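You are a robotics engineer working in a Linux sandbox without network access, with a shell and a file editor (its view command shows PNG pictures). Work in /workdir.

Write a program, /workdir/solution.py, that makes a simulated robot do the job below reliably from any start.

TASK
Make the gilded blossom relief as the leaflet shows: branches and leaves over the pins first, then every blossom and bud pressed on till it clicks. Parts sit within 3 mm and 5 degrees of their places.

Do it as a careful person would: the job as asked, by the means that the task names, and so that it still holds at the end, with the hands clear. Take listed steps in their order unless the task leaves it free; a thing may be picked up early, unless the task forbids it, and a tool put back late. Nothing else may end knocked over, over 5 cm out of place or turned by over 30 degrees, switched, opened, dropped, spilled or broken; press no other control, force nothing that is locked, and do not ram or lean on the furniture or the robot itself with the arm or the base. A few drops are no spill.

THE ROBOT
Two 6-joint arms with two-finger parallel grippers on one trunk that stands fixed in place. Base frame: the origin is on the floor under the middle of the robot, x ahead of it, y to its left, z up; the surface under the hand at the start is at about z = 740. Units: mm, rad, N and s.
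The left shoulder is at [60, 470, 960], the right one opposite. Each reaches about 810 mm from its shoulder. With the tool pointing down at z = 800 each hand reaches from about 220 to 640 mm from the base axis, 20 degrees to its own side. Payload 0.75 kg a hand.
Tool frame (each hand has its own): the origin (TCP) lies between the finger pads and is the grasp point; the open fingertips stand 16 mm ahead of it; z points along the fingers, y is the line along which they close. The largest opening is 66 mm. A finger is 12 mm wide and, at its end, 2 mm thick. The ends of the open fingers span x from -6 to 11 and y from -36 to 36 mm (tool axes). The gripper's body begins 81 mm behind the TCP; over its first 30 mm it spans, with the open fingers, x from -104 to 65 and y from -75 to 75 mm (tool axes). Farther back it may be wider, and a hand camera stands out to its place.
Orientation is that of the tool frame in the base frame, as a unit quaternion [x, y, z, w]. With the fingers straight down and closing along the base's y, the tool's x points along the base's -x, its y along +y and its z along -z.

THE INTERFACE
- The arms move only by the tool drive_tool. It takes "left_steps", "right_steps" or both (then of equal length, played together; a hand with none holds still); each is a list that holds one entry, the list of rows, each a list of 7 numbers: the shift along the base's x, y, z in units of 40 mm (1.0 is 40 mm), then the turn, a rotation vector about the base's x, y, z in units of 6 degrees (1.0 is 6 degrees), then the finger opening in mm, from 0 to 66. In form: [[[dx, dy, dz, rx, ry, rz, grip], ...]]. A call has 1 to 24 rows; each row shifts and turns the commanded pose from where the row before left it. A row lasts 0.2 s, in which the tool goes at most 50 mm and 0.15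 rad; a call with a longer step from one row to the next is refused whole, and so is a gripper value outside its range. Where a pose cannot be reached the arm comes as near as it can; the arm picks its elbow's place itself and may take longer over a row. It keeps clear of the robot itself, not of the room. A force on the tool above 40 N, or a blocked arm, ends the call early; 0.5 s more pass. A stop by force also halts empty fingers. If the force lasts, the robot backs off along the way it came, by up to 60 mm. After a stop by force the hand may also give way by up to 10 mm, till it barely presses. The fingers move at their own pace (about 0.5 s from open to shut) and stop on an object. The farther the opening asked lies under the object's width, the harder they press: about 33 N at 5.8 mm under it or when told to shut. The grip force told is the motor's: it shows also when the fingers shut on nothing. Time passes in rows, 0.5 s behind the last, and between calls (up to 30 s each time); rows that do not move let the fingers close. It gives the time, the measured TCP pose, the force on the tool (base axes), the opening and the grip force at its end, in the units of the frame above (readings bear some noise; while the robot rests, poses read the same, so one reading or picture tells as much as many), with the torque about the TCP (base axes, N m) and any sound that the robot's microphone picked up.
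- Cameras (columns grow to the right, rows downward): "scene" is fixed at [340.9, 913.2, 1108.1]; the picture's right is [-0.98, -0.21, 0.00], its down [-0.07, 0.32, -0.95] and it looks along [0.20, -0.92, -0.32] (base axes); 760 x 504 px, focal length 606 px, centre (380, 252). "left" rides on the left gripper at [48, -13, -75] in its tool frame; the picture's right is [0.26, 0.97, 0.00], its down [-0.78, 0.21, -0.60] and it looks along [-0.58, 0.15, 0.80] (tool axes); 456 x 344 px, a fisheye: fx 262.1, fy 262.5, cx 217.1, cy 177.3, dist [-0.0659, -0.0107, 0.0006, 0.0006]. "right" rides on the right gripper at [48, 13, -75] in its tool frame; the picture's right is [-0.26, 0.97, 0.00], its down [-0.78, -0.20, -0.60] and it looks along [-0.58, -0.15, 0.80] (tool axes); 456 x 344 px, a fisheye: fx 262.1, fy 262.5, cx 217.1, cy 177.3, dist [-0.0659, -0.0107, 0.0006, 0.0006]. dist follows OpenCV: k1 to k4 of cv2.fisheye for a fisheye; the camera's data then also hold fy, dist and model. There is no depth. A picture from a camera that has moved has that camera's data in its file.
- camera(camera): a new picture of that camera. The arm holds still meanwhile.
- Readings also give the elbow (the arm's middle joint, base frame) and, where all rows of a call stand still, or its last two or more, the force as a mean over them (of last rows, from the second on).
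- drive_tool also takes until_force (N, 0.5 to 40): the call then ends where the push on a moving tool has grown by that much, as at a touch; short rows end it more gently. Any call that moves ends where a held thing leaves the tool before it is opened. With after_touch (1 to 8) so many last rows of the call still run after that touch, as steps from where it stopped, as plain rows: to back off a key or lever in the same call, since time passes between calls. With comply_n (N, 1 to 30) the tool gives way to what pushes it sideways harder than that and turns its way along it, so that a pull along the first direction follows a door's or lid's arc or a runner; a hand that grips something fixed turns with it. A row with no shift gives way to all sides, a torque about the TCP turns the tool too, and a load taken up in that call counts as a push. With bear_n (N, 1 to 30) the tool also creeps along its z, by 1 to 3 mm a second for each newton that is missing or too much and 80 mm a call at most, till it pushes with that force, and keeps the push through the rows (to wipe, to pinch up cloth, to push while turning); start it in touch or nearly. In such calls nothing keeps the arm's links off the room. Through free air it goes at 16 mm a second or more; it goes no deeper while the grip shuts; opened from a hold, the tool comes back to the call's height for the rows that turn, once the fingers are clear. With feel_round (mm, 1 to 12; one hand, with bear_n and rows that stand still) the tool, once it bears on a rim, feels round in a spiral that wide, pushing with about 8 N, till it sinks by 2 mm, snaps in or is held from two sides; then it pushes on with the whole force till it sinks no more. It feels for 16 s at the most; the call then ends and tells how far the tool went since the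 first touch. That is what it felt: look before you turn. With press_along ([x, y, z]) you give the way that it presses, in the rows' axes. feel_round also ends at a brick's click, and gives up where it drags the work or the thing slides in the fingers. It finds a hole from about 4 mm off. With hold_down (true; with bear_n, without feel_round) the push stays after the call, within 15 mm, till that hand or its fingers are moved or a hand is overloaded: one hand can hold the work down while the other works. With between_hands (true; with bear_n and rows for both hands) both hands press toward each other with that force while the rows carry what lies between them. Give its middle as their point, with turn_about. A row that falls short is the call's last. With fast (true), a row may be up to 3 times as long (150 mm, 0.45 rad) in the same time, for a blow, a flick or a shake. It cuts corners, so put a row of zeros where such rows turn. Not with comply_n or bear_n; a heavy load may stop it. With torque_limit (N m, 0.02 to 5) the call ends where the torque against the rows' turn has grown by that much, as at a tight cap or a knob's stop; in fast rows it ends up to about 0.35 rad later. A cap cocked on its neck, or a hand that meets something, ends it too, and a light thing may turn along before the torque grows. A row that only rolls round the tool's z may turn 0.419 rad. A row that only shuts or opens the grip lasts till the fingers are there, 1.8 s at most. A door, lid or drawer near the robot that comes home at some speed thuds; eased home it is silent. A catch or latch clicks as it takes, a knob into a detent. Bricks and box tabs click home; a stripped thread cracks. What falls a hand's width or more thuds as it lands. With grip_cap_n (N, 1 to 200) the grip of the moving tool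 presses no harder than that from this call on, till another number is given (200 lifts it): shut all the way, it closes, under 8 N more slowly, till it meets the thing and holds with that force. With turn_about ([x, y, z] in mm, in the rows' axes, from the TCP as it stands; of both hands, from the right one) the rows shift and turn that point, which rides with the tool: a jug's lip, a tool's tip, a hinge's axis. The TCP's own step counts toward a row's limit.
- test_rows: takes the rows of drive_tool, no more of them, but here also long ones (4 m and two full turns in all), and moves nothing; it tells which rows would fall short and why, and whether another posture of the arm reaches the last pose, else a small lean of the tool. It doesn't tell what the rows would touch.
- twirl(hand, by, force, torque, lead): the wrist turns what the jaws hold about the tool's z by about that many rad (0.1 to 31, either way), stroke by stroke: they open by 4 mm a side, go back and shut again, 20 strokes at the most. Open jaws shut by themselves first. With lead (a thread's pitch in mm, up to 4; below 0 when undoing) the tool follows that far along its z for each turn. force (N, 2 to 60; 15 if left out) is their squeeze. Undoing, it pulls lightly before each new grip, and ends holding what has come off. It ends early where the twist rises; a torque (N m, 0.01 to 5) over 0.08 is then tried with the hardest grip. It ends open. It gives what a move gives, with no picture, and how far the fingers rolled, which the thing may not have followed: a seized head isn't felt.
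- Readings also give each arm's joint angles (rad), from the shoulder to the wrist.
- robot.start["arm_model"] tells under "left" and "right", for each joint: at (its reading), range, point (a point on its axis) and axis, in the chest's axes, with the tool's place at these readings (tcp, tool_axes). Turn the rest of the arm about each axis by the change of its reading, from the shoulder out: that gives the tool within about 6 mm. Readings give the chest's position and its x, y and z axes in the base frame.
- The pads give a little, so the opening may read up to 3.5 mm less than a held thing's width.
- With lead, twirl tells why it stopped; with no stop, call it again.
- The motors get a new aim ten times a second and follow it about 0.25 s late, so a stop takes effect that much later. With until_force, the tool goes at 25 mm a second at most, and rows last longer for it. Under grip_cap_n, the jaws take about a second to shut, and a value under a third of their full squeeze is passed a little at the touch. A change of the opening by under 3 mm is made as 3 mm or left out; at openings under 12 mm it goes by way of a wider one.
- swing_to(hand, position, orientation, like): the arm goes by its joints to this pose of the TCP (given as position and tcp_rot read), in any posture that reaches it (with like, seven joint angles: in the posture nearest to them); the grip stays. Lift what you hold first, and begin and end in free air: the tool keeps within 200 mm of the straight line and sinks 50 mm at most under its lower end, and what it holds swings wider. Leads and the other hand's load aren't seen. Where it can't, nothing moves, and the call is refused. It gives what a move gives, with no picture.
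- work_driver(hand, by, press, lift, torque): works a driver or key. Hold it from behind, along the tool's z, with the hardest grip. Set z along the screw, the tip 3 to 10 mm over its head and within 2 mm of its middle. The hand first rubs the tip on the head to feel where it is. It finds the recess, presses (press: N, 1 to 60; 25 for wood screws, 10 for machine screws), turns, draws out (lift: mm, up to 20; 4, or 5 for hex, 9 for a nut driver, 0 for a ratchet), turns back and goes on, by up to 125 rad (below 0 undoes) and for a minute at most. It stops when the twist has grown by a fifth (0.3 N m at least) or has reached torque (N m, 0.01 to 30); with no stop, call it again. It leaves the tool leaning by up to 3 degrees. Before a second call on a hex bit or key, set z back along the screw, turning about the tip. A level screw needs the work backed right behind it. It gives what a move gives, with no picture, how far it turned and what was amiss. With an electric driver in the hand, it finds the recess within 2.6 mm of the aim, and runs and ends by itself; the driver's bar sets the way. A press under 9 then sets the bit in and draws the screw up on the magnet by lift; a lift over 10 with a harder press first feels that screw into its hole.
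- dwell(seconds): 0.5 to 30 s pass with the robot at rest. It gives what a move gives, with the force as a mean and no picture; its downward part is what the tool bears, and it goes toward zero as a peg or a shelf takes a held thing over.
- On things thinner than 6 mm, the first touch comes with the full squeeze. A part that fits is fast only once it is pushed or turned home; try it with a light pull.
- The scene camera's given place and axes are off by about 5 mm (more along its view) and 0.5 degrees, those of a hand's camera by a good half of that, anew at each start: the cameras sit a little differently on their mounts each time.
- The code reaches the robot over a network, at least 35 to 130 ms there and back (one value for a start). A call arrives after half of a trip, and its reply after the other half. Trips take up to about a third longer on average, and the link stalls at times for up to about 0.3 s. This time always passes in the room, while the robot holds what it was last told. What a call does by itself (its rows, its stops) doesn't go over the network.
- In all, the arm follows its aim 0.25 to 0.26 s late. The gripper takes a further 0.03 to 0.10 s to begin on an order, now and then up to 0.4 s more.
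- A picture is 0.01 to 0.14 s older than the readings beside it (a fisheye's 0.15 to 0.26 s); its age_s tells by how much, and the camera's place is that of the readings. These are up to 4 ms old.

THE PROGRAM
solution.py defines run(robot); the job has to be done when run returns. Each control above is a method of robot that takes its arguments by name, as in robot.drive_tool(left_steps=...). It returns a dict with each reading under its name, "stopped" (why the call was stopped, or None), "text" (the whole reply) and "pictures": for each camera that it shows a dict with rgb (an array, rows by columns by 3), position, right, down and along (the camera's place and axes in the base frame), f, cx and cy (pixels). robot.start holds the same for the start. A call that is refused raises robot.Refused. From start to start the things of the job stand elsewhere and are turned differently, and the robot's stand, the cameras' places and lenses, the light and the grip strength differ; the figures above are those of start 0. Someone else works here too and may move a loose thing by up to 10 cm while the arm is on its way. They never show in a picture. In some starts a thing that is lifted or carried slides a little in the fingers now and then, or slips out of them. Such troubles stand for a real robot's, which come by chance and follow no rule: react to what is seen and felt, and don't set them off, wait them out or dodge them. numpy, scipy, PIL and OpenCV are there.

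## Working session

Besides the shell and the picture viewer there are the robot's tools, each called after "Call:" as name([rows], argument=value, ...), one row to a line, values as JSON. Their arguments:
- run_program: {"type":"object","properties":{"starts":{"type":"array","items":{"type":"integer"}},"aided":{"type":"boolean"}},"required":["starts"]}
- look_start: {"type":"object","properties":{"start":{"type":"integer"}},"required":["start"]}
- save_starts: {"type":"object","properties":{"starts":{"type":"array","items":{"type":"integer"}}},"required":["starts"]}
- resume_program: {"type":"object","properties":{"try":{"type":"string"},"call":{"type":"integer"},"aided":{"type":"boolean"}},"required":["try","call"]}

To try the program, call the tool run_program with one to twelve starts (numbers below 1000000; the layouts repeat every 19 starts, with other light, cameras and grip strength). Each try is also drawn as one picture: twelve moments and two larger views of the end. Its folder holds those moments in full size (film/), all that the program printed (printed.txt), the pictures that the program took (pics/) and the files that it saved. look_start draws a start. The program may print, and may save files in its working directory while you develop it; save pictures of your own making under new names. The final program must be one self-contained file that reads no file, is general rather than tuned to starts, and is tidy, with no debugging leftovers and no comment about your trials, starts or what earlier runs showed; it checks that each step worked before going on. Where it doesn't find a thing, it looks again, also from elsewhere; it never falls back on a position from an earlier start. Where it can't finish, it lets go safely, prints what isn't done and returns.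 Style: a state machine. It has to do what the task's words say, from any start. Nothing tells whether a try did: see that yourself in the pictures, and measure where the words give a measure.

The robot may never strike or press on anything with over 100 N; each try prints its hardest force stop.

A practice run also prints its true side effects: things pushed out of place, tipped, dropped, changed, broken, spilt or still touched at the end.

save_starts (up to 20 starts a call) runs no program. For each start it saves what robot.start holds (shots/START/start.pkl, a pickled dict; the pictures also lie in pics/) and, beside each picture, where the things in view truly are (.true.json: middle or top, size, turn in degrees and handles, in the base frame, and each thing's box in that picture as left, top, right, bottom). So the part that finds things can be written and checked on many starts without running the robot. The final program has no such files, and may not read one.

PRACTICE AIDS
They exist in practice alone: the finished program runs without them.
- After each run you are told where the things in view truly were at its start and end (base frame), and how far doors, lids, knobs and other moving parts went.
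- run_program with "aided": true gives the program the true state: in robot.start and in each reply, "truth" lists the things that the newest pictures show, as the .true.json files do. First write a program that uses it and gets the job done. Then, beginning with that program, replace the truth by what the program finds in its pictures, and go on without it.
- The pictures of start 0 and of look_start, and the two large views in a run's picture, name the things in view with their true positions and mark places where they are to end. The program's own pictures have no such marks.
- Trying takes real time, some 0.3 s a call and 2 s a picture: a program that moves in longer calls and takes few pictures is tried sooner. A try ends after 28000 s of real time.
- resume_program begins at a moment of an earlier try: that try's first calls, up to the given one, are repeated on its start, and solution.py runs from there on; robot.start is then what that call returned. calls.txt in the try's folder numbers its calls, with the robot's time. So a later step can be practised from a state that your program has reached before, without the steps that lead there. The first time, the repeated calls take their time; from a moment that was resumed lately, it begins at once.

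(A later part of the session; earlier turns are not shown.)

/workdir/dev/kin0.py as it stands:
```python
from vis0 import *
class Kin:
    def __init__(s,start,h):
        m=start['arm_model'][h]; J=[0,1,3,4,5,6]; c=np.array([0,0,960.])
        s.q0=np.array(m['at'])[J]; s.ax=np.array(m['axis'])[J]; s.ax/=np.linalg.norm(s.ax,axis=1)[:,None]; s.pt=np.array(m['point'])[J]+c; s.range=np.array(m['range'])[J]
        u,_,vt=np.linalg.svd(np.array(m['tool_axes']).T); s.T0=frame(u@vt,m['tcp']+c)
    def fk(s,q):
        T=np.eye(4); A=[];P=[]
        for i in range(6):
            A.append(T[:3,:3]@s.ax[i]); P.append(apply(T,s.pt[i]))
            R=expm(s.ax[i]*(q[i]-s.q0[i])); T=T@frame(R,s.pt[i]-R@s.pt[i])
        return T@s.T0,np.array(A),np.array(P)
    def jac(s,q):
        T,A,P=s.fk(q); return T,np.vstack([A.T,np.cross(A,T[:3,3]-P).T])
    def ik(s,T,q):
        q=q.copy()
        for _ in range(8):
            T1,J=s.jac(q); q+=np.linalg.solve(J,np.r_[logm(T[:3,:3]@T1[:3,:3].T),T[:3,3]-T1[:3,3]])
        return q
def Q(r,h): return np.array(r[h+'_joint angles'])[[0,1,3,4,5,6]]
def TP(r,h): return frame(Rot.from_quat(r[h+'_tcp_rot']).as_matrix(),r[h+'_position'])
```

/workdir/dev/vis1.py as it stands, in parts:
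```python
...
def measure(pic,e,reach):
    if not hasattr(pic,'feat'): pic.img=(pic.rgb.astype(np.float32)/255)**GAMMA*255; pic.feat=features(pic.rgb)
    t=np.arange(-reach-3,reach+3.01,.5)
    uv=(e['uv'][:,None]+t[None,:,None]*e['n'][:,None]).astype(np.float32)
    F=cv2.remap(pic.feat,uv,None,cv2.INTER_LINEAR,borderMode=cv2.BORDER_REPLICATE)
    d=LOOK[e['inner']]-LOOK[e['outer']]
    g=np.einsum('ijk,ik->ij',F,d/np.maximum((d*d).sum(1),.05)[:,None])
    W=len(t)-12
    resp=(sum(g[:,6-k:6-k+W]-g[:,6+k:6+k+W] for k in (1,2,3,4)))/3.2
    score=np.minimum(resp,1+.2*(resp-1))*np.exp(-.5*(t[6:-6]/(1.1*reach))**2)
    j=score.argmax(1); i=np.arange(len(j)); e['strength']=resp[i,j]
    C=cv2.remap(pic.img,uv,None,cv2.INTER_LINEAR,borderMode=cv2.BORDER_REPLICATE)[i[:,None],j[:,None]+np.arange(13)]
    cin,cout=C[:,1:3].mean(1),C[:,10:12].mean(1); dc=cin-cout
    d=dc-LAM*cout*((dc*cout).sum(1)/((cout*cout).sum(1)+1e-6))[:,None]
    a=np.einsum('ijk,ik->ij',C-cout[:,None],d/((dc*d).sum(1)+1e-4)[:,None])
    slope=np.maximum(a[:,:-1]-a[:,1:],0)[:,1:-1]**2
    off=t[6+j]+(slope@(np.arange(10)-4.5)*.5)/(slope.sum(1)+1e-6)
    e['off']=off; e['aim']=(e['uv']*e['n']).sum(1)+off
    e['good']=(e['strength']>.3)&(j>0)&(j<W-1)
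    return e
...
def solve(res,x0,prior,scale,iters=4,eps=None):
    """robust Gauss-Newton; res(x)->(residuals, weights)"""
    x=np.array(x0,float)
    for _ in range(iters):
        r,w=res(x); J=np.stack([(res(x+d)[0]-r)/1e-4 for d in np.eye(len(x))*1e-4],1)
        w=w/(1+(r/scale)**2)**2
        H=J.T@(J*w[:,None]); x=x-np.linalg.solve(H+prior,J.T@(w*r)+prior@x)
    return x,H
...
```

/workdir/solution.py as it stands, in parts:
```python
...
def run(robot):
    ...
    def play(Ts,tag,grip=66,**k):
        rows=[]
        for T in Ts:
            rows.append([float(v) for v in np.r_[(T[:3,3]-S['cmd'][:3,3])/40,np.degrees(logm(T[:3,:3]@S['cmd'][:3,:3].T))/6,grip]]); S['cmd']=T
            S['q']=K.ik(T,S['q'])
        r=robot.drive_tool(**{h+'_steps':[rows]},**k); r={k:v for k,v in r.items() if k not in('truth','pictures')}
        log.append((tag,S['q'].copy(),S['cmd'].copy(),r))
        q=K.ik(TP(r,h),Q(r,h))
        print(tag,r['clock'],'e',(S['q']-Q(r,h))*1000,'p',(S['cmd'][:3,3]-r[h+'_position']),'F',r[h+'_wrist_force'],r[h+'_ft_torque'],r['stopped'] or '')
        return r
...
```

View /workdir/dev/a.png

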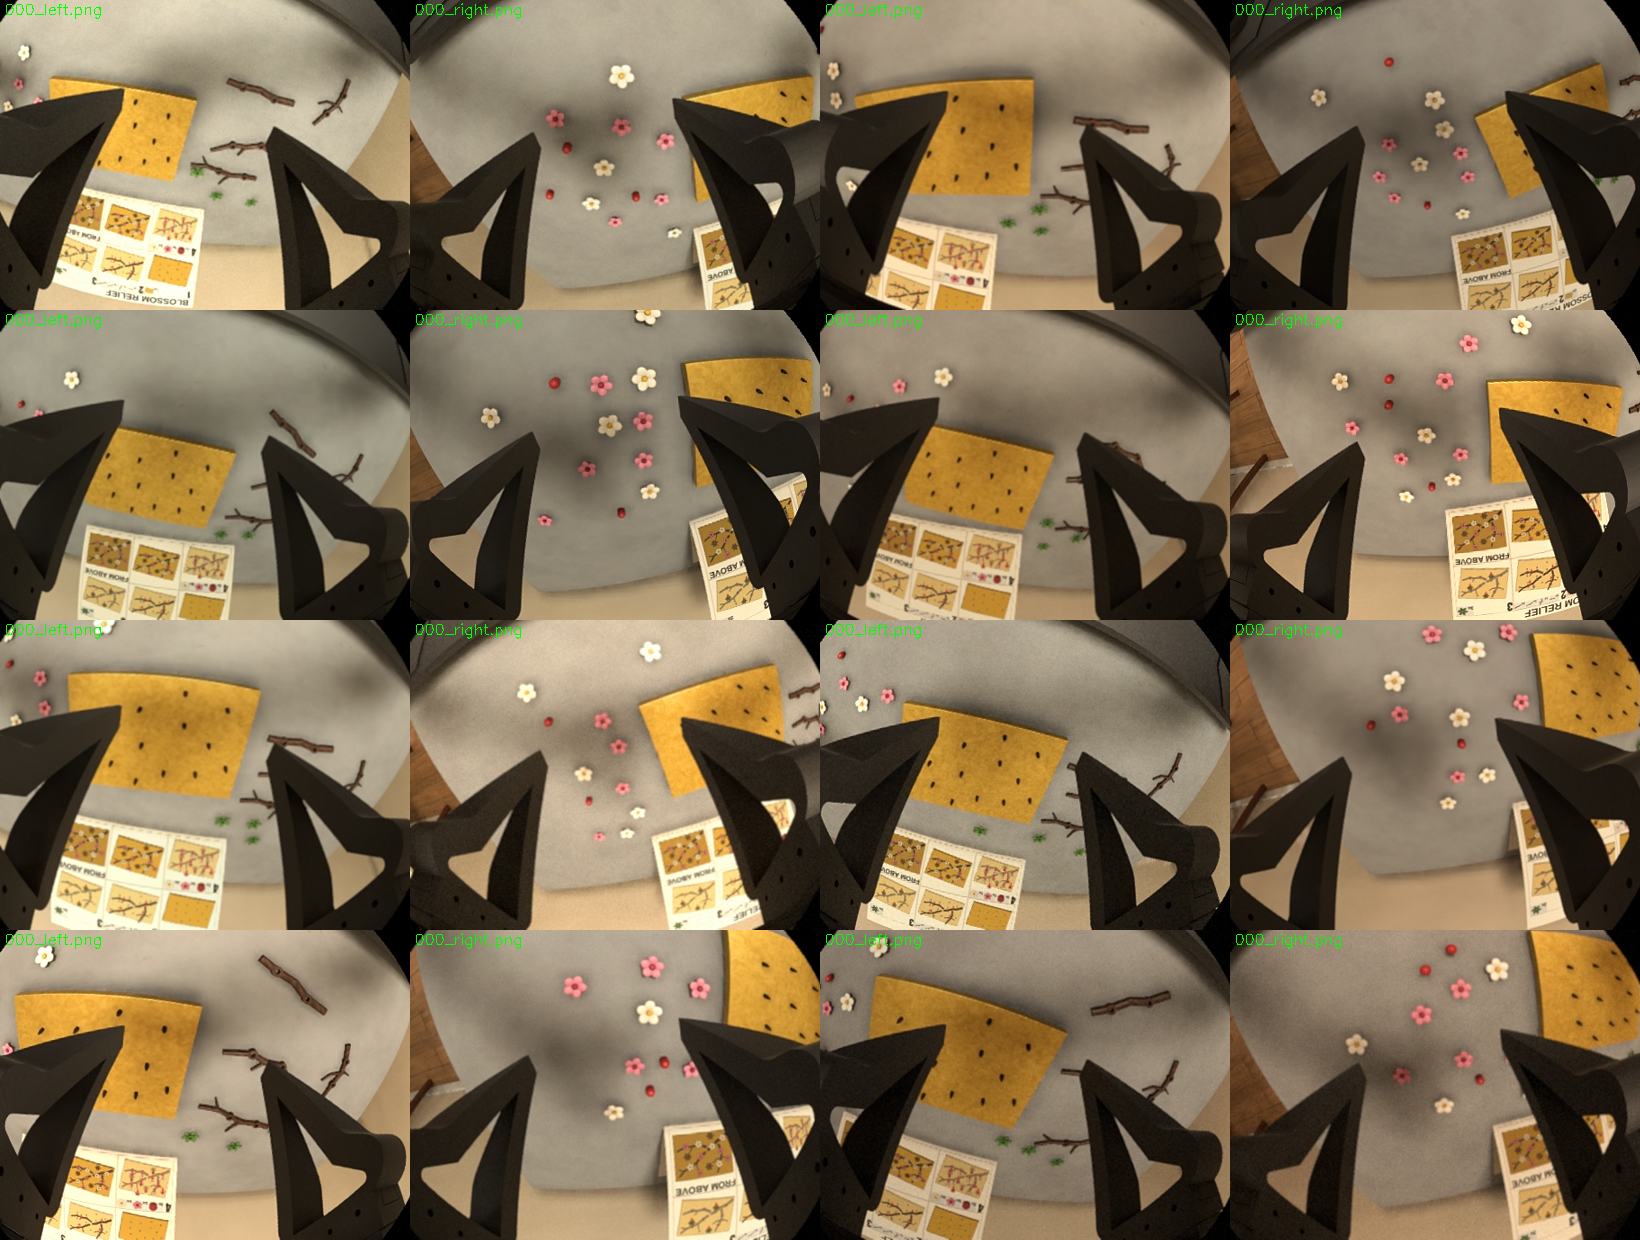

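```bash
mkdir -p /workdir/dev/src && cd /workdir/dev/src && cat > a_geometry.py <<'EOF'
import cv2
import numpy as np
from scipy.spatial.transform import Rotation

UP = np.array([0., 0., 1.])
DEG = np.pi / 180


# ---------------------------------------------------------------- geometry

def rx(a):
    return np.array([[1, 0, 0], [0, np.cos(a), -np.sin(a)], [0, np.sin(a), np.cos(a)]])


def ry(a):
    return np.array([[np.cos(a), 0, np.sin(a)], [0, 1, 0], [-np.sin(a), 0, np.cos(a)]])


def rz(a):
    return np.array([[np.cos(a), -np.sin(a), 0], [np.sin(a), np.cos(a), 0], [0, 0, 1]])


def expm(vector):
    return cv2.Rodrigues(np.asarray(vector, float))[0]


def logm(matrix):
    return Rotation.from_matrix(matrix).as_rotvec()


def frame(rotation=np.eye(3), position=(0, 0, 0)):
    pose = np.eye(4)
    pose[:3, :3], pose[:3, 3] = rotation, position
    return pose


def shift(*position):
    return frame(position=np.ravel(position))


def flat(x, y, z, yaw):
    return frame(rz(yaw), (x, y, z))


def inv(pose):
    return frame(pose[:3, :3].T, -pose[:3, :3].T @ pose[:3, 3])


def apply(pose, points):
    return np.asarray(points) @ pose[:3, :3].T + pose[:3, 3]


def twist(six):
    """The pose for a rotation vector followed by a shift."""
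    return frame(expm(six[:3]), six[3:])


def untwist(pose):
    return np.r_[logm(pose[:3, :3]), pose[:3, 3]]


def yaw_of(pose):
    return np.arctan2(pose[1, 0] - pose[0, 1], pose[0, 0] + pose[1, 1])


def lean_of(pose):
    return np.arccos(np.clip(pose[2, 2], -1, 1))


def wrap(angle, period=2 * np.pi):
    return (angle + period / 2) % period - period / 2


def norm(vector):
    return np.linalg.norm(vector, axis=-1)


def apart(a, b):
    """The level distance between two poses."""
    return norm(a[:2, 3] - b[:2, 3])


def spread(*sigmas):
    return np.diag(np.square(np.hstack(sigmas)))


def pointing(heading, tilt):
    """A tool that points down, leans out towards the heading and closes across it."""
    return rz(heading) @ ry(np.pi - tilt)


EOF
cat > b_shapes.py <<'EOF'
# ---------------------------------------------------------------- what the things look like

COLOURS = {'table': (160, 150, 135), 'gold': (195, 140, 45), 'pin': (38, 27, 17), 'wood': (80, 52, 36),
           'pink': (215, 112, 118), 'ruby': (135, 42, 48), 'white': (240, 220, 190), 'amber': (205, 145, 42),
           'green': (120, 160, 75), 'red': (160, 38, 30), 'finger': (35, 30, 25)}
MATERIAL = {name: number for number, name in enumerate(COLOURS)}
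CIRCLE = np.stack([np.cos(np.arange(32) * np.pi / 16), np.sin(np.arange(32) * np.pi / 16)], 1)


class Hull:
    """A convex solid given by its corners. It is drawn as if it were `front` mm nearer."""

    def __init__(self, colour, corners, front=0):
        self.material, self.front = MATERIAL[colour], front
        self.corners = np.asarray(corners, float)
        self.middle = self.corners.mean(0)
        self.radius = norm(self.corners - self.middle).max()

    def rim(self, eye):
        rays = self.corners - eye
        rays /= norm(rays)[:, None]
        axis = rays.mean(0) / norm(rays.mean(0))
        if (rays @ axis).min() < .05:
            axis = -UP
        side = np.cross(axis, [.6, .8, .013])
        seen = np.stack([rays @ side, rays @ np.cross(axis, side)], 1) / np.maximum(rays @ axis, 1e-3)[:, None]
        return self.corners[cv2.convexHull(seen.astype(np.float32) * 1000, returnPoints=False)[:, 0]]


class Ellipsoid:
    def __init__(self, colour, middle, axes, front=0):
        self.material, self.front = MATERIAL[colour], front
        self.middle, self.axes = np.asarray(middle, float), np.asarray(axes, float)
        self.radius = norm(self.axes.T).max()

    def rim(self, eye):
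        c = np.linalg.solve(self.axes, eye - self.middle)
        a = np.cross(c, [.6, .8, .013])
        b = np.cross(c, a)
        circle = CIRCLE @ np.array([a / norm(a), b / norm(b)]) * np.sqrt(max(1 - 1 / (c @ c), 1e-6))
        return (c / (c @ c) + circle) @ self.axes.T + self.middle


def lathe(colour, x, y, profile, front=0):
    """A round solid from pairs of radius and height."""
    return Hull(colour, [(x + r * c, y + r * s, z) for r, z in profile for c, s in CIRCLE], front)


def ring(colour, x, y, radius):
    return [lathe(colour, x, y, [(radius, 0), (radius, 8.7)]), lathe('pin', x, y, [(4.2, 8.7), (4.2, 8.72)], 12)]


def petals(colour, count, out, height, rise, sizes):
    turns = [rz(2 * np.pi * k / count) for k in range(count)]
    return [Ellipsoid(colour, turn @ [out, 0, height], turn @ ry(-rise) @ np.diag(sizes)) for turn in turns]


def finger_solids(opening, whole=True):
    solids = []
    for side in (1, -1):
        tip = [(x, y, 16.9) for x in (-1.1, 8.9) for y in (-.1, 1.85)]
        waist = [(x, y, -35) for x in (-19.8, 19.2) for y in (5.05, 24.5)]
        root = [(x, y, z) for x in (-21, 21)
                for y, z in ((4.6, -30), (23, -30), (33, -35), (37, -44), (37, -64), (7, -64))]
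        for corners in (tip + waist, root)[:1 + whole]:
            solids.append(Hull('finger', [(x, side * (opening / 2 + y), z) for x, y, z in corners]))
    return solids


class Kind:
    """A sort of thing. Its origin is on its underside; `discs` (x, y, radius, top) cover it."""

    def __init__(self, name, colour, solids, folds, level, discs, holes=((0, 0),)):
        self.name, self.colour, self.solids, self.level = name, colour, solids, level
        self.period = 2 * np.pi / folds
        self.discs, self.holes = np.array(discs, float), np.array(holes, float)
        self.radius = (norm(self.discs[:, :2]) + self.discs[:, 2]).max()
        self.cell = 5. if self.radius > 150 else 2. if self.radius > 40 else 1.25
        self.yaws = np.linspace(0, self.period, int(np.ceil(self.period * self.radius / self.cell / 2.5)), False)
        self.stencils = [self.stencil(yaw) for yaw in self.yaws]

    def stencil(self, yaw):
        """Weights for a view from above: positive on the kind's own colour, negative round it."""
        half = int(self.radius / self.cell) + 5
        inside = np.zeros((2 * half + 1,) * 2, np.uint8)
        for solid in self.solids:
            if solid.material == MATERIAL[self.colour]:
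                rim = (solid.rim(UP * 1e4) @ rz(yaw).T)[:, :2] / self.cell + half
                cv2.fillPoly(inside, [np.round((rim - (rim - rim.mean(0)) * .04) * 16).astype(np.int32)], 1, shift=4)
        halo = cv2.dilate(inside, cv2.getStructuringElement(cv2.MORPH_ELLIPSE, (9, 9))) - inside
        return (inside / inside.sum() - halo / halo.sum()).astype(np.float32)


def blossom(name, colour, heart, out, height, sizes, dome):
    solids = petals(colour, 5, out, height, .2, sizes)
    solids += [Ellipsoid(heart, (0, 0, dome), np.diag([4.6, 4.6, 3.2]), 10),
               lathe('pin', 0, 0, [(7.5, 0), (7.5, 8)], -10)]
    return Kind(name, colour, solids, 5, height, [(0, 0, out + sizes[0], 14.5)])


def branch(name, holes, *limbs):
    """Limbs are chains of (u, v, width, height) in the panel's axes; the origin lies between the holes."""
    middle = np.mean(holes, 0)
    holes = holes - middle
    section = [(-1, 0), (1, 0)] + [(np.cos(a), .5 + .5 * np.sin(a)) for a in np.linspace(0, np.pi, 11)]
    solids, discs, spans = [], [(x, y, 9, 9) for x, y in holes], []
    for limb in limbs:
        knots = np.array(limb, float) - [*middle, 0, 0]
        for a, b in zip(knots, knots[1:]):
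            length = norm((b - a)[:2])
            step = (b - a) / length
            a, b = [end + sign * 6 * step * (norm(holes - end[:2]).min() < 1) for end, sign in ((a, 1), (b, -1))]
            across = np.array([-step[1], step[0]])
            solids.append(Hull('wood', [(*(k[:2] + across * s * k[2] / 2), z * k[3])
                                        for k in (a, b) for s, z in section]))
            discs += [(x, y, w / 2 + .5, h) for x, y, w, h in np.linspace(a, b, int(length / 5) + 1)]
            spans.append((a, b))
    for x, y in holes:
        solids += ring('wood', x, y, 8.9)
    kind = Kind(name, 'wood', solids, 1, 5, discs, holes)
    kind.spans, kind.middle = spans, middle
    return kind


WHITE = blossom('white blossom', 'white', 'amber', 10.59, 10.9, (7.1, 6.66, 1.7), 11.3)
PINK = blossom('pink blossom', 'pink', 'ruby', 9.3, 11.2, (5.74, 5.54, 1.66), 11.8)
BUD = Kind('bud', 'red', [lathe('red', 0, 0, [(7.6, 0), (7.6, 11)]),
                          Ellipsoid('red', (0, 0, 10), np.diag([8.02, 8.02, 9.1]))], 360, 10, [(0, 0, 8, 19)])
LEAF = Kind('leaf rosette', 'green', petals('green', 6, 12.87, 5.3, .08, (6.43, 4.47, 2.3)) + ring('green', 0, 0, 8.38),
            6, 5.5, [(0, 0, 19.3, 9)])
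BRANCHES = [
    branch('thick branch', [(-105, -70), (-45, -35)],
           [(-141.8, -99.9, 15.4, 9.3), (-105, -70, 14.6, 9.1), (-73.1, -57.9, 14.1, 9.4), (-45, -35, 13.3, 9.4),
            (-18.2, -19.9, 13, 9)]),
    branch('long branch', [(20, 8), (75, 50)],
           [(-6.3, -12.2, 12.9, 8.9), (20, 8, 12.1, 8.8), (44.6, 34.2, 11, 9.2), (75, 50, 10.5, 8.6),
            (105.8, 64.2, 9.2, 9), (133.2, 92.4, 8.1, 8.8)],
           [(44.6, 33.6, 7.8, 6.2), (42.1, 56, 5.9, 6.2), (34.3, 75.5, 4.2, 6.2)],
           [(108, 63.7, 7.5, 6.2), (135.9, 56.2, 4.5, 6.2)]),
    branch('forked branch', [(-88, -5), (-75, 55)],
           [(-77.9, -44.1, 12.6, 8.9), (-88, -5, 11.8, 8.6), (-87.8, 26.1, 10.3, 9.2), (-75, 55, 9.4, 8.9),
            (-62, 96.2, 8.1, 9)],
           [(-86.9, 26.1, 7.3, 6.2), (-60, 30.2, 6, 6.2), (-40, 45.8, 4.3, 6.2)],
           [(-88.7, 26, 7.4, 6.2), (-102.1, 26.1, 5.9, 6.2), (-116.1, 32.1, 4, 6.2)]),
    branch('bent branch', [(25, -55), (90, -50)],
           [(-14.3, -35.8, 12.9, 8.7), (25, -55, 12, 8.6), (58.2, -46.9, 10.8, 9.1), (90, -50, 9.5, 8.6),
            (136.1, -29.8, 8.7, 8.7)],
           [(58.8, -45.4, 7.5, 6.2), (72.1, -20.9, 4.3, 6.2)])]
KINDS = BRANCHES + [LEAF, BUD, PINK, WHITE]

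# The leaflet's design, in the panel's axes: u along its long side, v up the picture.
LEAF_PINS = [(-20, 60), (85, 0), (-40, -87)]
PINK_PINS = [(-125, 36), (-88, -5), (20, 8), (30, 85), (90, -50)]
WHITE_PINS = [(-105, -70), (-75, 55), (-45, -35), (25, -55), (75, 50)]
PINS = np.array(LEAF_PINS + PINK_PINS + WHITE_PINS, float)
HALF_PANEL = np.array([149.3, 109.1])
FACE, SHOULDER, PIN_TOP = 20., 28.7, 36.
PIN_TIP = [(2.44, 28.5)] + [(2.44 * np.cos(a), 32.7 + 3.3 * np.sin(a)) for a in np.linspace(0, 1.45, 5)]
PANEL = Kind('panel', 'gold',
             [Hull('gold', [(*(HALF_PANEL * (u, v)), z) for u in (-1, 1) for v in (-1, 1) for z in (0, FACE)], -1e6)]
             + [lathe('pin', u, v, [(3.65, FACE), (3.65, 28.5)], -3) for u, v in PINS]
             + [lathe('pin', u, v, PIN_TIP) for u, v in PINS],
             2, FACE, [(0, 0, norm(HALF_PANEL), 0)] + [(u, v, 3.7, PIN_TOP) for u, v in PINS])


EOF
cat > c_vision.py <<'EOF'
# ---------------------------------------------------------------- pictures

def shades(rgb):
    """Brightness and two colour differences, all logarithmic."""
    log = np.log(np.asarray(rgb, np.float32) + 12)
    return np.stack([.2 * log.sum(-1), log[..., 0] - log[..., 1], .7 * (log[..., 1] - log[..., 2])], -1)


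SHADES = shades(list(COLOURS.values()))


def sample(image, pixels):
    return cv2.remap(image, pixels.astype(np.float32), None, cv2.INTER_LINEAR, borderMode=cv2.BORDER_REPLICATE)


class Match:
    """A model laid on a picture: its pose in the camera's axes, how sure that is, and how well the edges agree."""

    def __init__(self, pose, covariance, agreeing=0, visible=0):
        self.pose, self.covariance, self.agreeing = pose, covariance, agreeing
        self.score = agreeing / (visible + 4)


class Picture:
    """A picture of a hand's fisheye camera. Bodies are pairs of solids and a pose in the camera's axes."""

    def __init__(self, data):
        self.rgb = np.asarray(data['rgb'])
        self.size = np.array(self.rgb.shape[1::-1])
        u, _, vt = np.linalg.svd(np.array([data['right'], data['down'], data['along']], float).T)
        self.told = frame(u @ vt, data['position'])
        self.focal = np.array([data['f'], data['fy']])
        self.centre = np.array([data['cx'], data['cy']])
        self.lens = np.r_[data['dist'][::-1], 1]
        self.shades = shades(self.rgb)
        self.light = (self.rgb.astype(np.float32) / 255) ** 2.2 * 255
        self.hidden = np.zeros(self.size[::-1] * 2, bool)

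    def project(self, points):
        off = np.maximum(np.hypot(points[..., 0], points[..., 1]), 1e-9)
        angle = np.minimum(np.arctan2(off, points[..., 2]), 1.6)
        return points[..., :2] * (angle * np.polyval(self.lens, angle ** 2) / off)[..., None] * self.focal + self.centre

    def shows(self, pixels):
        inside = ((pixels > 4) & (pixels < self.size - 5)).all(-1) & (norm(pixels - self.size / 2) < 236)
        return inside & ~self.lookup(self.hidden, pixels)

    def lookup(self, fine, pixels):
        """Reads an image of twice the picture's resolution."""
        at = np.clip(np.round(pixels * 2 + .5).astype(int), 0, self.size * 2 - 1)
        return fine[at[..., 1], at[..., 0]]

    def outlines(self, bodies):
        """Draws the solids, far ones first; gives their outlines and an image of their numbers."""
        found = []
        for number, (solids, pose) in enumerate(bodies):
            eye = inv(pose)[:3, 3]
            for solid in solids:
                middle = apply(pose, solid.middle)
                if middle[2] + solid.radius < .5 * norm(middle):
                    continue
                rim = solid.rim(eye)
                rim = np.vstack([rim, rim[:1]])
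                rays = (rim - eye) / norm(rim - eye)[:, None]
                way = np.r_[0, np.cumsum(norm(np.diff(rays, axis=0)) + 1e-9)] * self.focal[0]
                steps = np.linspace(0, way[-1], max(12, int(way[-1] / (5 if solid.radius > 100 else 1.6))), False)
                rim = np.stack([np.interp(steps, way, column) for column in rim.T], 1)
                found.append((norm(middle) - solid.front, number, solid.material, rim, self.project(apply(pose, rim))))
        found.sort(key=lambda outline: -outline[0])
        numbers = np.zeros(self.hidden.shape, np.int32)
        for number, outline in enumerate(found):
            cv2.fillPoly(numbers, [np.round((outline[4] * 2 + .5) * 16).astype(np.int32)], number + 1, shift=4)
        return found, numbers

    def hide(self, body, margin):
        disc = cv2.getStructuringElement(cv2.MORPH_ELLIPSE, (4 * margin + 1,) * 2)
        self.hidden |= cv2.dilate((self.outlines([body])[1] > 0).astype(np.uint8), disc) > 0

    def edges(self, bodies):
        """The first body's visible edge points, their pixels and normals, and the materials on both sides."""
        found, numbers = self.outlines(bodies)
        materials = np.array([MATERIAL['table']] + [outline[2] for outline in found])
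        parts = [(np.zeros((0, 3)), np.zeros((0, 2)), np.zeros((0, 2)), np.zeros(0, int))]
        for number, (_, body, _, rim, pixels) in enumerate(found):
            if body == 0:
                normals = (np.roll(pixels, -1, 0) - np.roll(pixels, 1, 0))[:, ::-1] * (1, -1)
                normals *= np.sign((normals * (pixels - pixels.mean(0))).sum()) / (norm(normals)[:, None] + 1e-9)
                parts.append((rim, pixels, normals, np.full(len(rim), number + 1)))
        points, pixels, normals, own = map(np.concatenate, zip(*parts))
        deep, within, beyond, far = (self.lookup(numbers, pixels + off * normals) for off in (-2.2, -1, 1.2, 2.6))
        inner, outer = materials[own], materials[beyond]
        keep = ((materials[deep] == inner) & (materials[within] == inner) & (beyond < own) & (outer != inner)
                & (materials[far] == outer) & self.shows(pixels))
        return points[keep], pixels[keep], normals[keep], inner[keep], outer[keep]

    def seek(self, pixels, normals, inner, outer, reach):
        """How far along its normal each edge really lies, and whether it was found."""
        steps = np.arange(-reach - 3, reach + 3.01, .5)
        lines = pixels[:, None] + steps[None, :, None] * normals[:, None]
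        contrast = SHADES[inner] - SHADES[outer]
        contrast /= np.maximum((contrast ** 2).sum(1), .05)[:, None]
        level = np.einsum('ijk,ik->ij', sample(self.shades, lines), contrast)
        count, rows = len(steps) - 12, np.arange(len(pixels))
        fall = sum(level[:, 6 - k:6 - k + count] - level[:, 6 + k:6 + k + count] for k in (1, 2, 3, 4)) / 3.2
        best = (np.minimum(fall, .8 + .2 * fall) * np.exp(-.5 * (steps[6:-6] / (1.1 * reach)) ** 2)).argmax(1)
        light = sample(self.light, lines)[rows[:, None], best[:, None] + np.arange(13)]
        outside = light[:, 10:12].mean(1)
        change = light[:, 1:3].mean(1) - outside
        # Leaving out the background's own colour keeps its shadows from shifting the edge.
        axis = change - .9 * outside * ((change * outside).sum(1) / ((outside ** 2).sum(1) + 1e-6))[:, None]
        share = np.einsum('ijk,ik->ij', light, axis / ((change * axis).sum(1) + 1e-4)[:, None])
        slope = np.maximum(-np.diff(share), 0)[:, 1:-1] ** 2
        off = steps[6 + best] + slope @ (np.arange(10) - 4.5) * .5 / (slope.sum(1) + 1e-6)
        return off, (fall[rows, best] > .3) & (best > 0) & (best < count - 1)

    def match(self, solids, guess, covariance, others=(), reaches=(6, 4, 2, 2)):
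        """Moves a model from the guessed pose, within the given doubt, till its edges lie on the picture's."""
        prior, x = np.linalg.inv(covariance), np.zeros(6)
        for reach in reaches:
            points, pixels, normals, inner, outer = self.edges([(solids, guess @ twist(x)), *others])
            if len(points) < 8:
                return Match(guess, covariance)
            off, found = self.seek(pixels, normals, inner, outer, reach)
            aims = (pixels * normals).sum(1) + off

            def miss(six):
                return (self.project(apply(guess @ twist(six), points)) * normals).sum(1) - aims

            for _ in range(3):
                misses = miss(x)
                slopes = np.stack([miss(x + step) - misses for step in np.eye(6) * 1e-4], 1) / 1e-4
                weights = found / (1 + (misses / (.4 * reach)) ** 2) ** 2 / (.3 * reach) ** 2
                information = slopes.T @ (slopes * weights[:, None]) + prior
                x = x - np.linalg.solve(information, slopes.T @ (weights * misses) + prior @ x)
        agreeing = (found & (abs(miss(x)) < 1)).sum()
        return Match(guess @ twist(x), np.linalg.inv(information), agreeing, len(points))

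    def candidates(self, kind, camera, floor, middle, half, count):
        """Rough poses for a kind on a level floor, from its colour in a square view from above."""
        ticks = np.arange(-half - kind.radius, half + kind.radius, kind.cell)
        grid = np.stack([*np.meshgrid(ticks + middle[0], ticks + middle[1]),
                         np.full((len(ticks),) * 2, floor + kind.level)], -1)
        pixels = self.project(apply(inv(camera), grid))
        seen = self.shows(pixels)
        if seen.sum() < 50:
            return []
        view = sample(self.shades, pixels)
        bright = np.where(seen, view[..., 0], np.median(view[seen][:, 0]))
        ground = cv2.medianBlur((bright * 70).astype(np.uint8), int(32 / kind.cell) * 2 + 1) / np.float32(70)
        share = colour_share(kind.colour, bright - ground, view[..., 1], view[..., 2] / .7)
        share = np.pad(np.where(seen, share, 0).astype(np.float32), len(kind.stencils[0]) // 2)
        scores = np.array([cv2.matchTemplate(share, stencil, cv2.TM_CCORR) for stencil in kind.stencils])
        best, poses = scores.max(0), []
        while len(poses) < count and best.max() > .2:
            row, column = np.unravel_index(best.argmax(), best.shape)
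            poses.append(flat(*grid[row, column, :2], floor, kind.yaws[scores[:, row, column].argmax()]))
            best[norm(grid - grid[row, column]) < 25] = 0
        return poses


def colour_share(colour, bright, red, yellow):
    """0 to 1: how well a pixel suits a colour, from its brightness over the ground and its two tints."""
    def over(value, limit, width=.1):
        return np.clip((value - limit) / width + .5, 0, 1)

    if colour == 'gold':
        return over(yellow, .6, .2) * over(red, .05) * over(bright, -.5)
    if colour == 'green':
        return over(-red, .07)
    if colour == 'red':
        return over(red, .8, .2)
    if colour == 'pink':
        return over(red, .3) * over(-yellow, -.15) * over(-red, -1., .2)
    if colour == 'white':
        return over(bright, .08, .08) * over(-red, -.27) * over(red, -.08) * over(-yellow, -.55, .2)
    return over(-bright, .22, .16) * over(red, .14) * over(-red, -.7) * over(-yellow, -.65, .2) * over(yellow, .02)


EOF
cat > d_arm.py <<'EOF'
# ---------------------------------------------------------------- the arms

LINK_TO_TOOL = ry(np.pi / 2)
REACH = 592.


class Arm:
    """One arm's geometry and drive. `angles` are as the motors read them; `errors` turn them into true poses."""

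    def __init__(self, robot, side):
        self.robot, self.side = robot, side
        self.sign = 1 if side == 'left' else -1
        model = robot.start['arm_model'][side]
        joints = np.array([model['point'][1], model['point'][3], model['point'][5], model['tcp']], float)
        self.shoulder = joints[0] + robot.start['chest position']
        self.lengths = norm(np.diff(joints, axis=0))
        self.read(robot.start)
        self.aim, self.grip = self.angles, 66.
        self.mount = inv(self.forward(self.angles)) @ Picture(robot.start['pictures'][side]).told
        self.fingers = inv(self.mount)
        self.errors = np.zeros(12)
        # Each joint rests at aim - sag, give or take its friction's slack; both are learnt while it moves.
        self.play = np.array([np.zeros(6), [.004, .014, .007, .005, .004, .005]]).T
        self.play_doubt = np.array([spread(.01, .3 * slack) for slack in self.play[:, 1]])

    def forward(self, angles):
        upper = rz(angles[0]) @ ry(angles[1])
        lower = upper @ ry(angles[2])
        hand = lower @ rx(angles[3]) @ ry(angles[4]) @ rx(angles[5])
        return frame(hand @ LINK_TO_TOOL, self.shoulder + self.lengths @ [upper[:, 0], lower[:, 0], hand[:, 0]])

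    def backward(self, pose):
        a, b, c = self.lengths
        wrist = pose[:3, 3] - c * pose[:3, 2] - self.shoulder
        d = min(norm(wrist), a + b - 1e-3)
        waist = np.arctan2(wrist[1], wrist[0])
        upper = -np.arctan2(wrist[2], norm(wrist[:2])) - np.arccos((a * a + d * d - b * b) / (2 * a * d))
        elbow = np.arccos((d * d - a * a - b * b) / (2 * a * b))
        m = (rz(waist) @ ry(upper + elbow)).T @ pose[:3, :3] @ LINK_TO_TOOL.T
        return np.array([waist, upper, elbow, np.arctan2(m[1, 0], -m[2, 0]), np.arccos(np.clip(m[0, 0], -1, 1)),
                         np.arctan2(m[0, 1], m[0, 2])])

    def camera(self, angles, errors=None):
        errors = self.errors if errors is None else errors
        return self.forward(angles + errors[:6]) @ self.mount @ twist(errors[6:])

    def tool(self):
        return self.camera(self.angles) @ self.fingers

    def angles_for(self, tool):
        return self.backward(tool @ inv(self.mount @ twist(self.errors[6:]) @ self.fingers)) - self.errors[:6]

    def stretch(self, tool):
        return norm(tool[:3, 3] - self.lengths[2] * tool[:3, 2] - self.shoulder)

    def reaches(self, tool):
        if not 230 < self.stretch(tool) < REACH:
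            return False
        angles = self.angles_for(tool)
        return .35 < angles[4] < 2.1 and abs(angles[3]) < 1.7 and abs(angles[5]) < 2.8

    def bearing(self, point):
        return np.arctan2(point[1] - self.shoulder[1], point[0] - self.shoulder[0])

    def read(self, reply):
        turn = Rotation.from_quat(reply[self.side + '_tcp_rot']).as_matrix()
        self.angles = self.backward(frame(turn, reply[self.side + '_position']))
        self.opening = reply[self.side + '_width']
        self.force = np.array(reply[self.side + '_wrist_force'])

    def drive(self, aims, rest=0, **options):
        """Leads the joints' aim through the given angles; gives the last reply."""
        rows, pose = [], self.forward(self.aim)
        for aim in aims:
            goal = self.forward(aim)
            move, turn = goal[:3, 3] - pose[:3, 3], logm(goal[:3, :3] @ pose[:3, :3].T)
            count = int(max(norm(move) / 45, norm(turn) / .14)) + 1
            rows += [(np.r_[move / count / 40, turn / count / (6 * DEG), self.grip].tolist(),
                      frame(expm(turn * k / count) @ pose[:3, :3], pose[:3, 3] + move * k / count))
                     for k in range(1, count + 1)]
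            pose = goal
        rows += [([0.] * 6 + [float(self.grip)], pose)] * rest
        for first in range(0, len(rows), 24):
            batch = rows[first:first + 24]
            reply = self.robot.drive_tool(**{self.side + '_steps': [[row for row, _ in batch]]}, **options)
            self.read(reply)
            self.aim = self.backward(batch[-1][1])
            self.halted = bool(reply['stopped']) or 'out of reach' in reply['text']
            if self.halted:
                self.aim = self.angles
                break
        return reply

    def move(self, tools, rest=0, **options):
        """Goes through true tool poses in free air, with the joints' sag and slack allowed for."""
        path = [self.angles] + [self.angles_for(tool) for tool in tools]
        sag, slack = self.play.T
        ways = np.clip(np.diff(path, axis=0) / .002, -1, 1)
        reply = self.drive([goal + sag + way * slack for goal, way in zip(path[1:], ways)], rest, **options)
        if not self.halted:
            self.learn(self.angles - path[-2], abs(np.diff(path, axis=0)).sum())
        return reply

    def learn(self, moved, travel):
        for joint, lag in enumerate(self.aim - self.angles):
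            play, doubt = self.play[joint], self.play_doubt[joint]
            doubt[0, 0] += .001 ** 2 + (.015 * min(travel, 1)) ** 2
            if abs(moved[joint]) > .002:
                row = np.array([1, np.sign(moved[joint])])
                gain = doubt @ row / (row @ doubt @ row + .002 ** 2)
                play += gain * (lag - row @ play)
                doubt -= np.outer(gain, row @ doubt)
            play[1] = np.clip(play[1], .002, .03)
            play[0] = np.clip(play[0], lag - play[1], lag + play[1])

    def route(self, goal):
        """Poses from here to the goal on an arc round the shoulder, which stays within reach."""
        def polar(pose):
            bearing = self.bearing(pose[:3, 3])
            turn = rz(-bearing) @ pose[:3, :3]
            heading = np.arctan2(-turn[0, 1], turn[1, 1])
            lean = logm(rz(-heading) @ turn @ ry(np.pi))
            return np.r_[bearing, norm((pose[:3, 3] - self.shoulder)[:2]), pose[2, 3], heading, rz(heading) @ lean]

        a, b = polar(self.tool()), polar(goal)
        size = max(abs(b - a)[0] * b[1] / 30, norm((b - a)[1:3]) / 30, (abs(b - a)[[0, 3]].sum() + norm((b - a)[4:])) / .12)
        return [frame(rz(p[0]) @ expm(p[4:]) @ pointing(p[3], 0),
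                      (*(self.shoulder + rz(p[0])[:, 0] * p[1])[:2], p[2])) for p in np.linspace(a, b, int(size) + 2)[1:]]

    def miss(self, goal, point=(4, 0, 14)):
        return apply(goal, point) - apply(self.tool(), point)

    def photograph(self):
        picture = Picture(self.robot.camera(camera=self.side)['pictures'][self.side])
        self.angles = self.backward(picture.told @ inv(self.mount))
        return picture


EOF
cd .. && cat > build.py <<'EOF'
import glob,sys
s=''.join(open(f).read() for f in sorted(glob.glob('/workdir/dev/src/*.py')))
open('/workdir/dev/relief.py','w').write(s)
if len(sys.argv)>1: open('/workdir/solution.py','w').write(s)
EOF
python3 build.py && cat > t2.py <<'EOF'
import pickle,time
t0=time.time()
from relief import *
print(time.time()-t0,[len(k.yaws) for k in KINDS+[PANEL]])
np.set_printoptions(precision=3,suppress=True,linewidth=180)
class R: pass
for s in range(4):
    r=R(); r.start=pickle.load(open(f'../shots/{s}/start.pkl','rb'))
    for h in('left','right'):
        a=Arm(r,h); print(a.shoulder,a.lengths,a.angles-np.array(r.start[h+'_joint angles'])[[0,1,3,4,5,6]],a.forward(a.angles)[:3,3]-r.start[h+'_position'],a.mount[:3,3])
EOF
python3 t2.py
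```

```text
1.2112653255462646 [114, 140, 99, 109, 7, 1, 7, 8, 47]
[ 60.1 469.9 960. ] [305.834 300.023 199.732] [-2.174 -1.373 -0.198 -0.003  0.002 -2.165] [0. 0. 0.] [ 48.385 -12.514 -73.528]
[  60.1 -470.1  960. ] [305.819 300.012 199.719] [ 0.001 -1.376 -0.196 -0.001 -0.002  0.003] [0. 0. 0.] [ 48.169  12.149 -74.201]
[ 60.1 470.  960.1] [305.877 300.04  199.73 ] [-1.829 -1.377 -0.194  0.001 -0.    -1.82 ] [ 0. -0.  0.] [ 47.884 -12.958 -73.612]
[  60.1 -470.   960.1] [305.813 299.986 199.718] [ 0.001 -1.375 -0.195 -0.002 -0.001  0.002] [ 0. -0.  0.] [ 48.444  12.847 -74.446]
[ 60.2 470.  960.2] [305.832 299.941 199.73 ] [-2.151 -1.376 -0.194  0.001 -0.    -2.142] [ 0. -0. -0.] [ 48.035 -12.913 -73.532]
[  60.2 -470.   960.2] [305.818 300.024 199.726] [ 0.    -1.376 -0.194  0.001 -0.002  0.001] [-0. -0.  0.] [ 48.785  12.9   -73.829]
[ 60.1 470.1 959.8] [305.833 300.    199.729] [-2.165 -1.376 -0.195 -0.002 -0.001 -2.158] [ 0. -0. -0.] [ 48.338 -12.659 -73.699]
[  60.1 -469.9  959.8] [305.835 300.005 199.721] [-0.002 -1.377 -0.195  0.    -0.001  0.   ] [0. 0. 0.] [ 48.345  12.344 -74.3  ]
```

```bash
cd /workdir/dev && cat > t2.py <<'EOF'
import pickle,time
from relief import *
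np.set_printoptions(precision=2,suppress=True,linewidth=180)
class R: pass
L=pickle.load(open('../runs/005_start4/log.pkl','rb')); r=R(); r.start=L[0][3]
for h in('right',):
    a=Arm(r,h)
    for l in [l for l in L if l[0]=='pic' and l[1]==h][:14]:
        a.read(l[2]); p=Picture(l[3]['pictures'][h]); u=untwist(inv(a.forward(a.angles)@a.mount)@p.told); print(u[:3]*1000,u[3:], (a.backward(p.told@inv(a.mount))-a.angles)*1000, (a.angles/0.001534)%1)
EOF
python3 t2.py
```

```text
[-1.76  0.79 -1.32] [-0.75 -0.71 -0.24] [-1.85 -1.73  4.09  0.92 -3.84 -3.91] [0.08 0.33 0.12 0.23 0.33 0.7 ]
[-2.26  0.54  1.25] [ 0.12 -0.35  0.24] [ 0.41 -0.12  1.74 -2.36 -3.43  2.84] [0.53 0.17 0.72 0.43 0.52 0.68]
[-1.45  0.27 -0.29] [-0.17 -0.29  0.22] [ 0.01  0.06  1.34 -2.51 -1.75  1.84] [0.82 0.46 0.94 0.66 0.16 0.7 ]
[-1.55  0.3  -0.42] [-0.63 -0.5  -0.27] [-1.07 -2.45  4.69  0.02 -3.75 -1.66] [0.44 0.34 0.94 0.96 0.39 0.17]
[-0.4   0.11 -1.4 ] [-0.38 -0.33  0.03] [-0.26 -0.51  1.97 -1.02 -1.61 -0.77] [0.96 0.8  0.07 0.08 0.5  0.45]
[-0.12 -0.13 -1.59] [-0.36 -0.36 -0.19] [-0.49 -1.45  3.04 -0.94 -1.95 -1.53] [0.88 0.51 0.7  0.01 0.71 0.39]
[-0.34  0.23 -1.45] [-0.54 -0.59 -0.69] [-1.4  -1.74  4.15  1.13 -2.45 -4.04] [0.03 0.76 0.01 0.29 0.42 0.43]
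[ 0.23  0.25 -0.75] [-0.14 -0.59  0.28] [-0.03  0.76  0.9  -0.36 -1.27 -0.24] [0.23 0.63 0.19 0.25 0.72 0.25]
[-0.71  0.89  0.08] [-0.6  -0.38 -0.15] [-1.22 -0.89  2.93  2.32 -2.57 -3.54] [0.02 0.73 0.85 0.88 0.92 0.97]
[-1.37  1.98 -0.9 ] [-0.08 -0.49  0.14] [ 0.3   0.3   1.49 -2.59 -2.55  0.84] [0.5  0.46 0.72 0.86 0.67 0.72]
[-0.76  0.91 -0.72] [-0.69 -0.47 -0.16] [-1.37  1.06  0.04  2.03 -0.14 -4.1 ] [0.94 0.62 0.09 0.71 0.88 0.13]
[-1.79  0.31 -2.04] [-0.61 -0.21 -0.15] [-0.42 -5.26  9.97 -1.42 -6.16 -2.24] [0.56 0.24 0.03 0.35 0.52 0.29]
[-0.64  1.22 -1.18] [-0.72 -0.51 -0.2 ] [-0.46 -3.86  8.38 -0.25 -5.23 -1.57] [0.79 0.82 0.49 0.51 0.76 0.65]
[-1.58 -0.03 -2.27] [-0.45 -0.61 -0.1 ] [ 0.1  -2.38  5.69 -2.09 -4.38 -0.69] [0.95 0.64 0.29 0.42 0.94 0.64]
```

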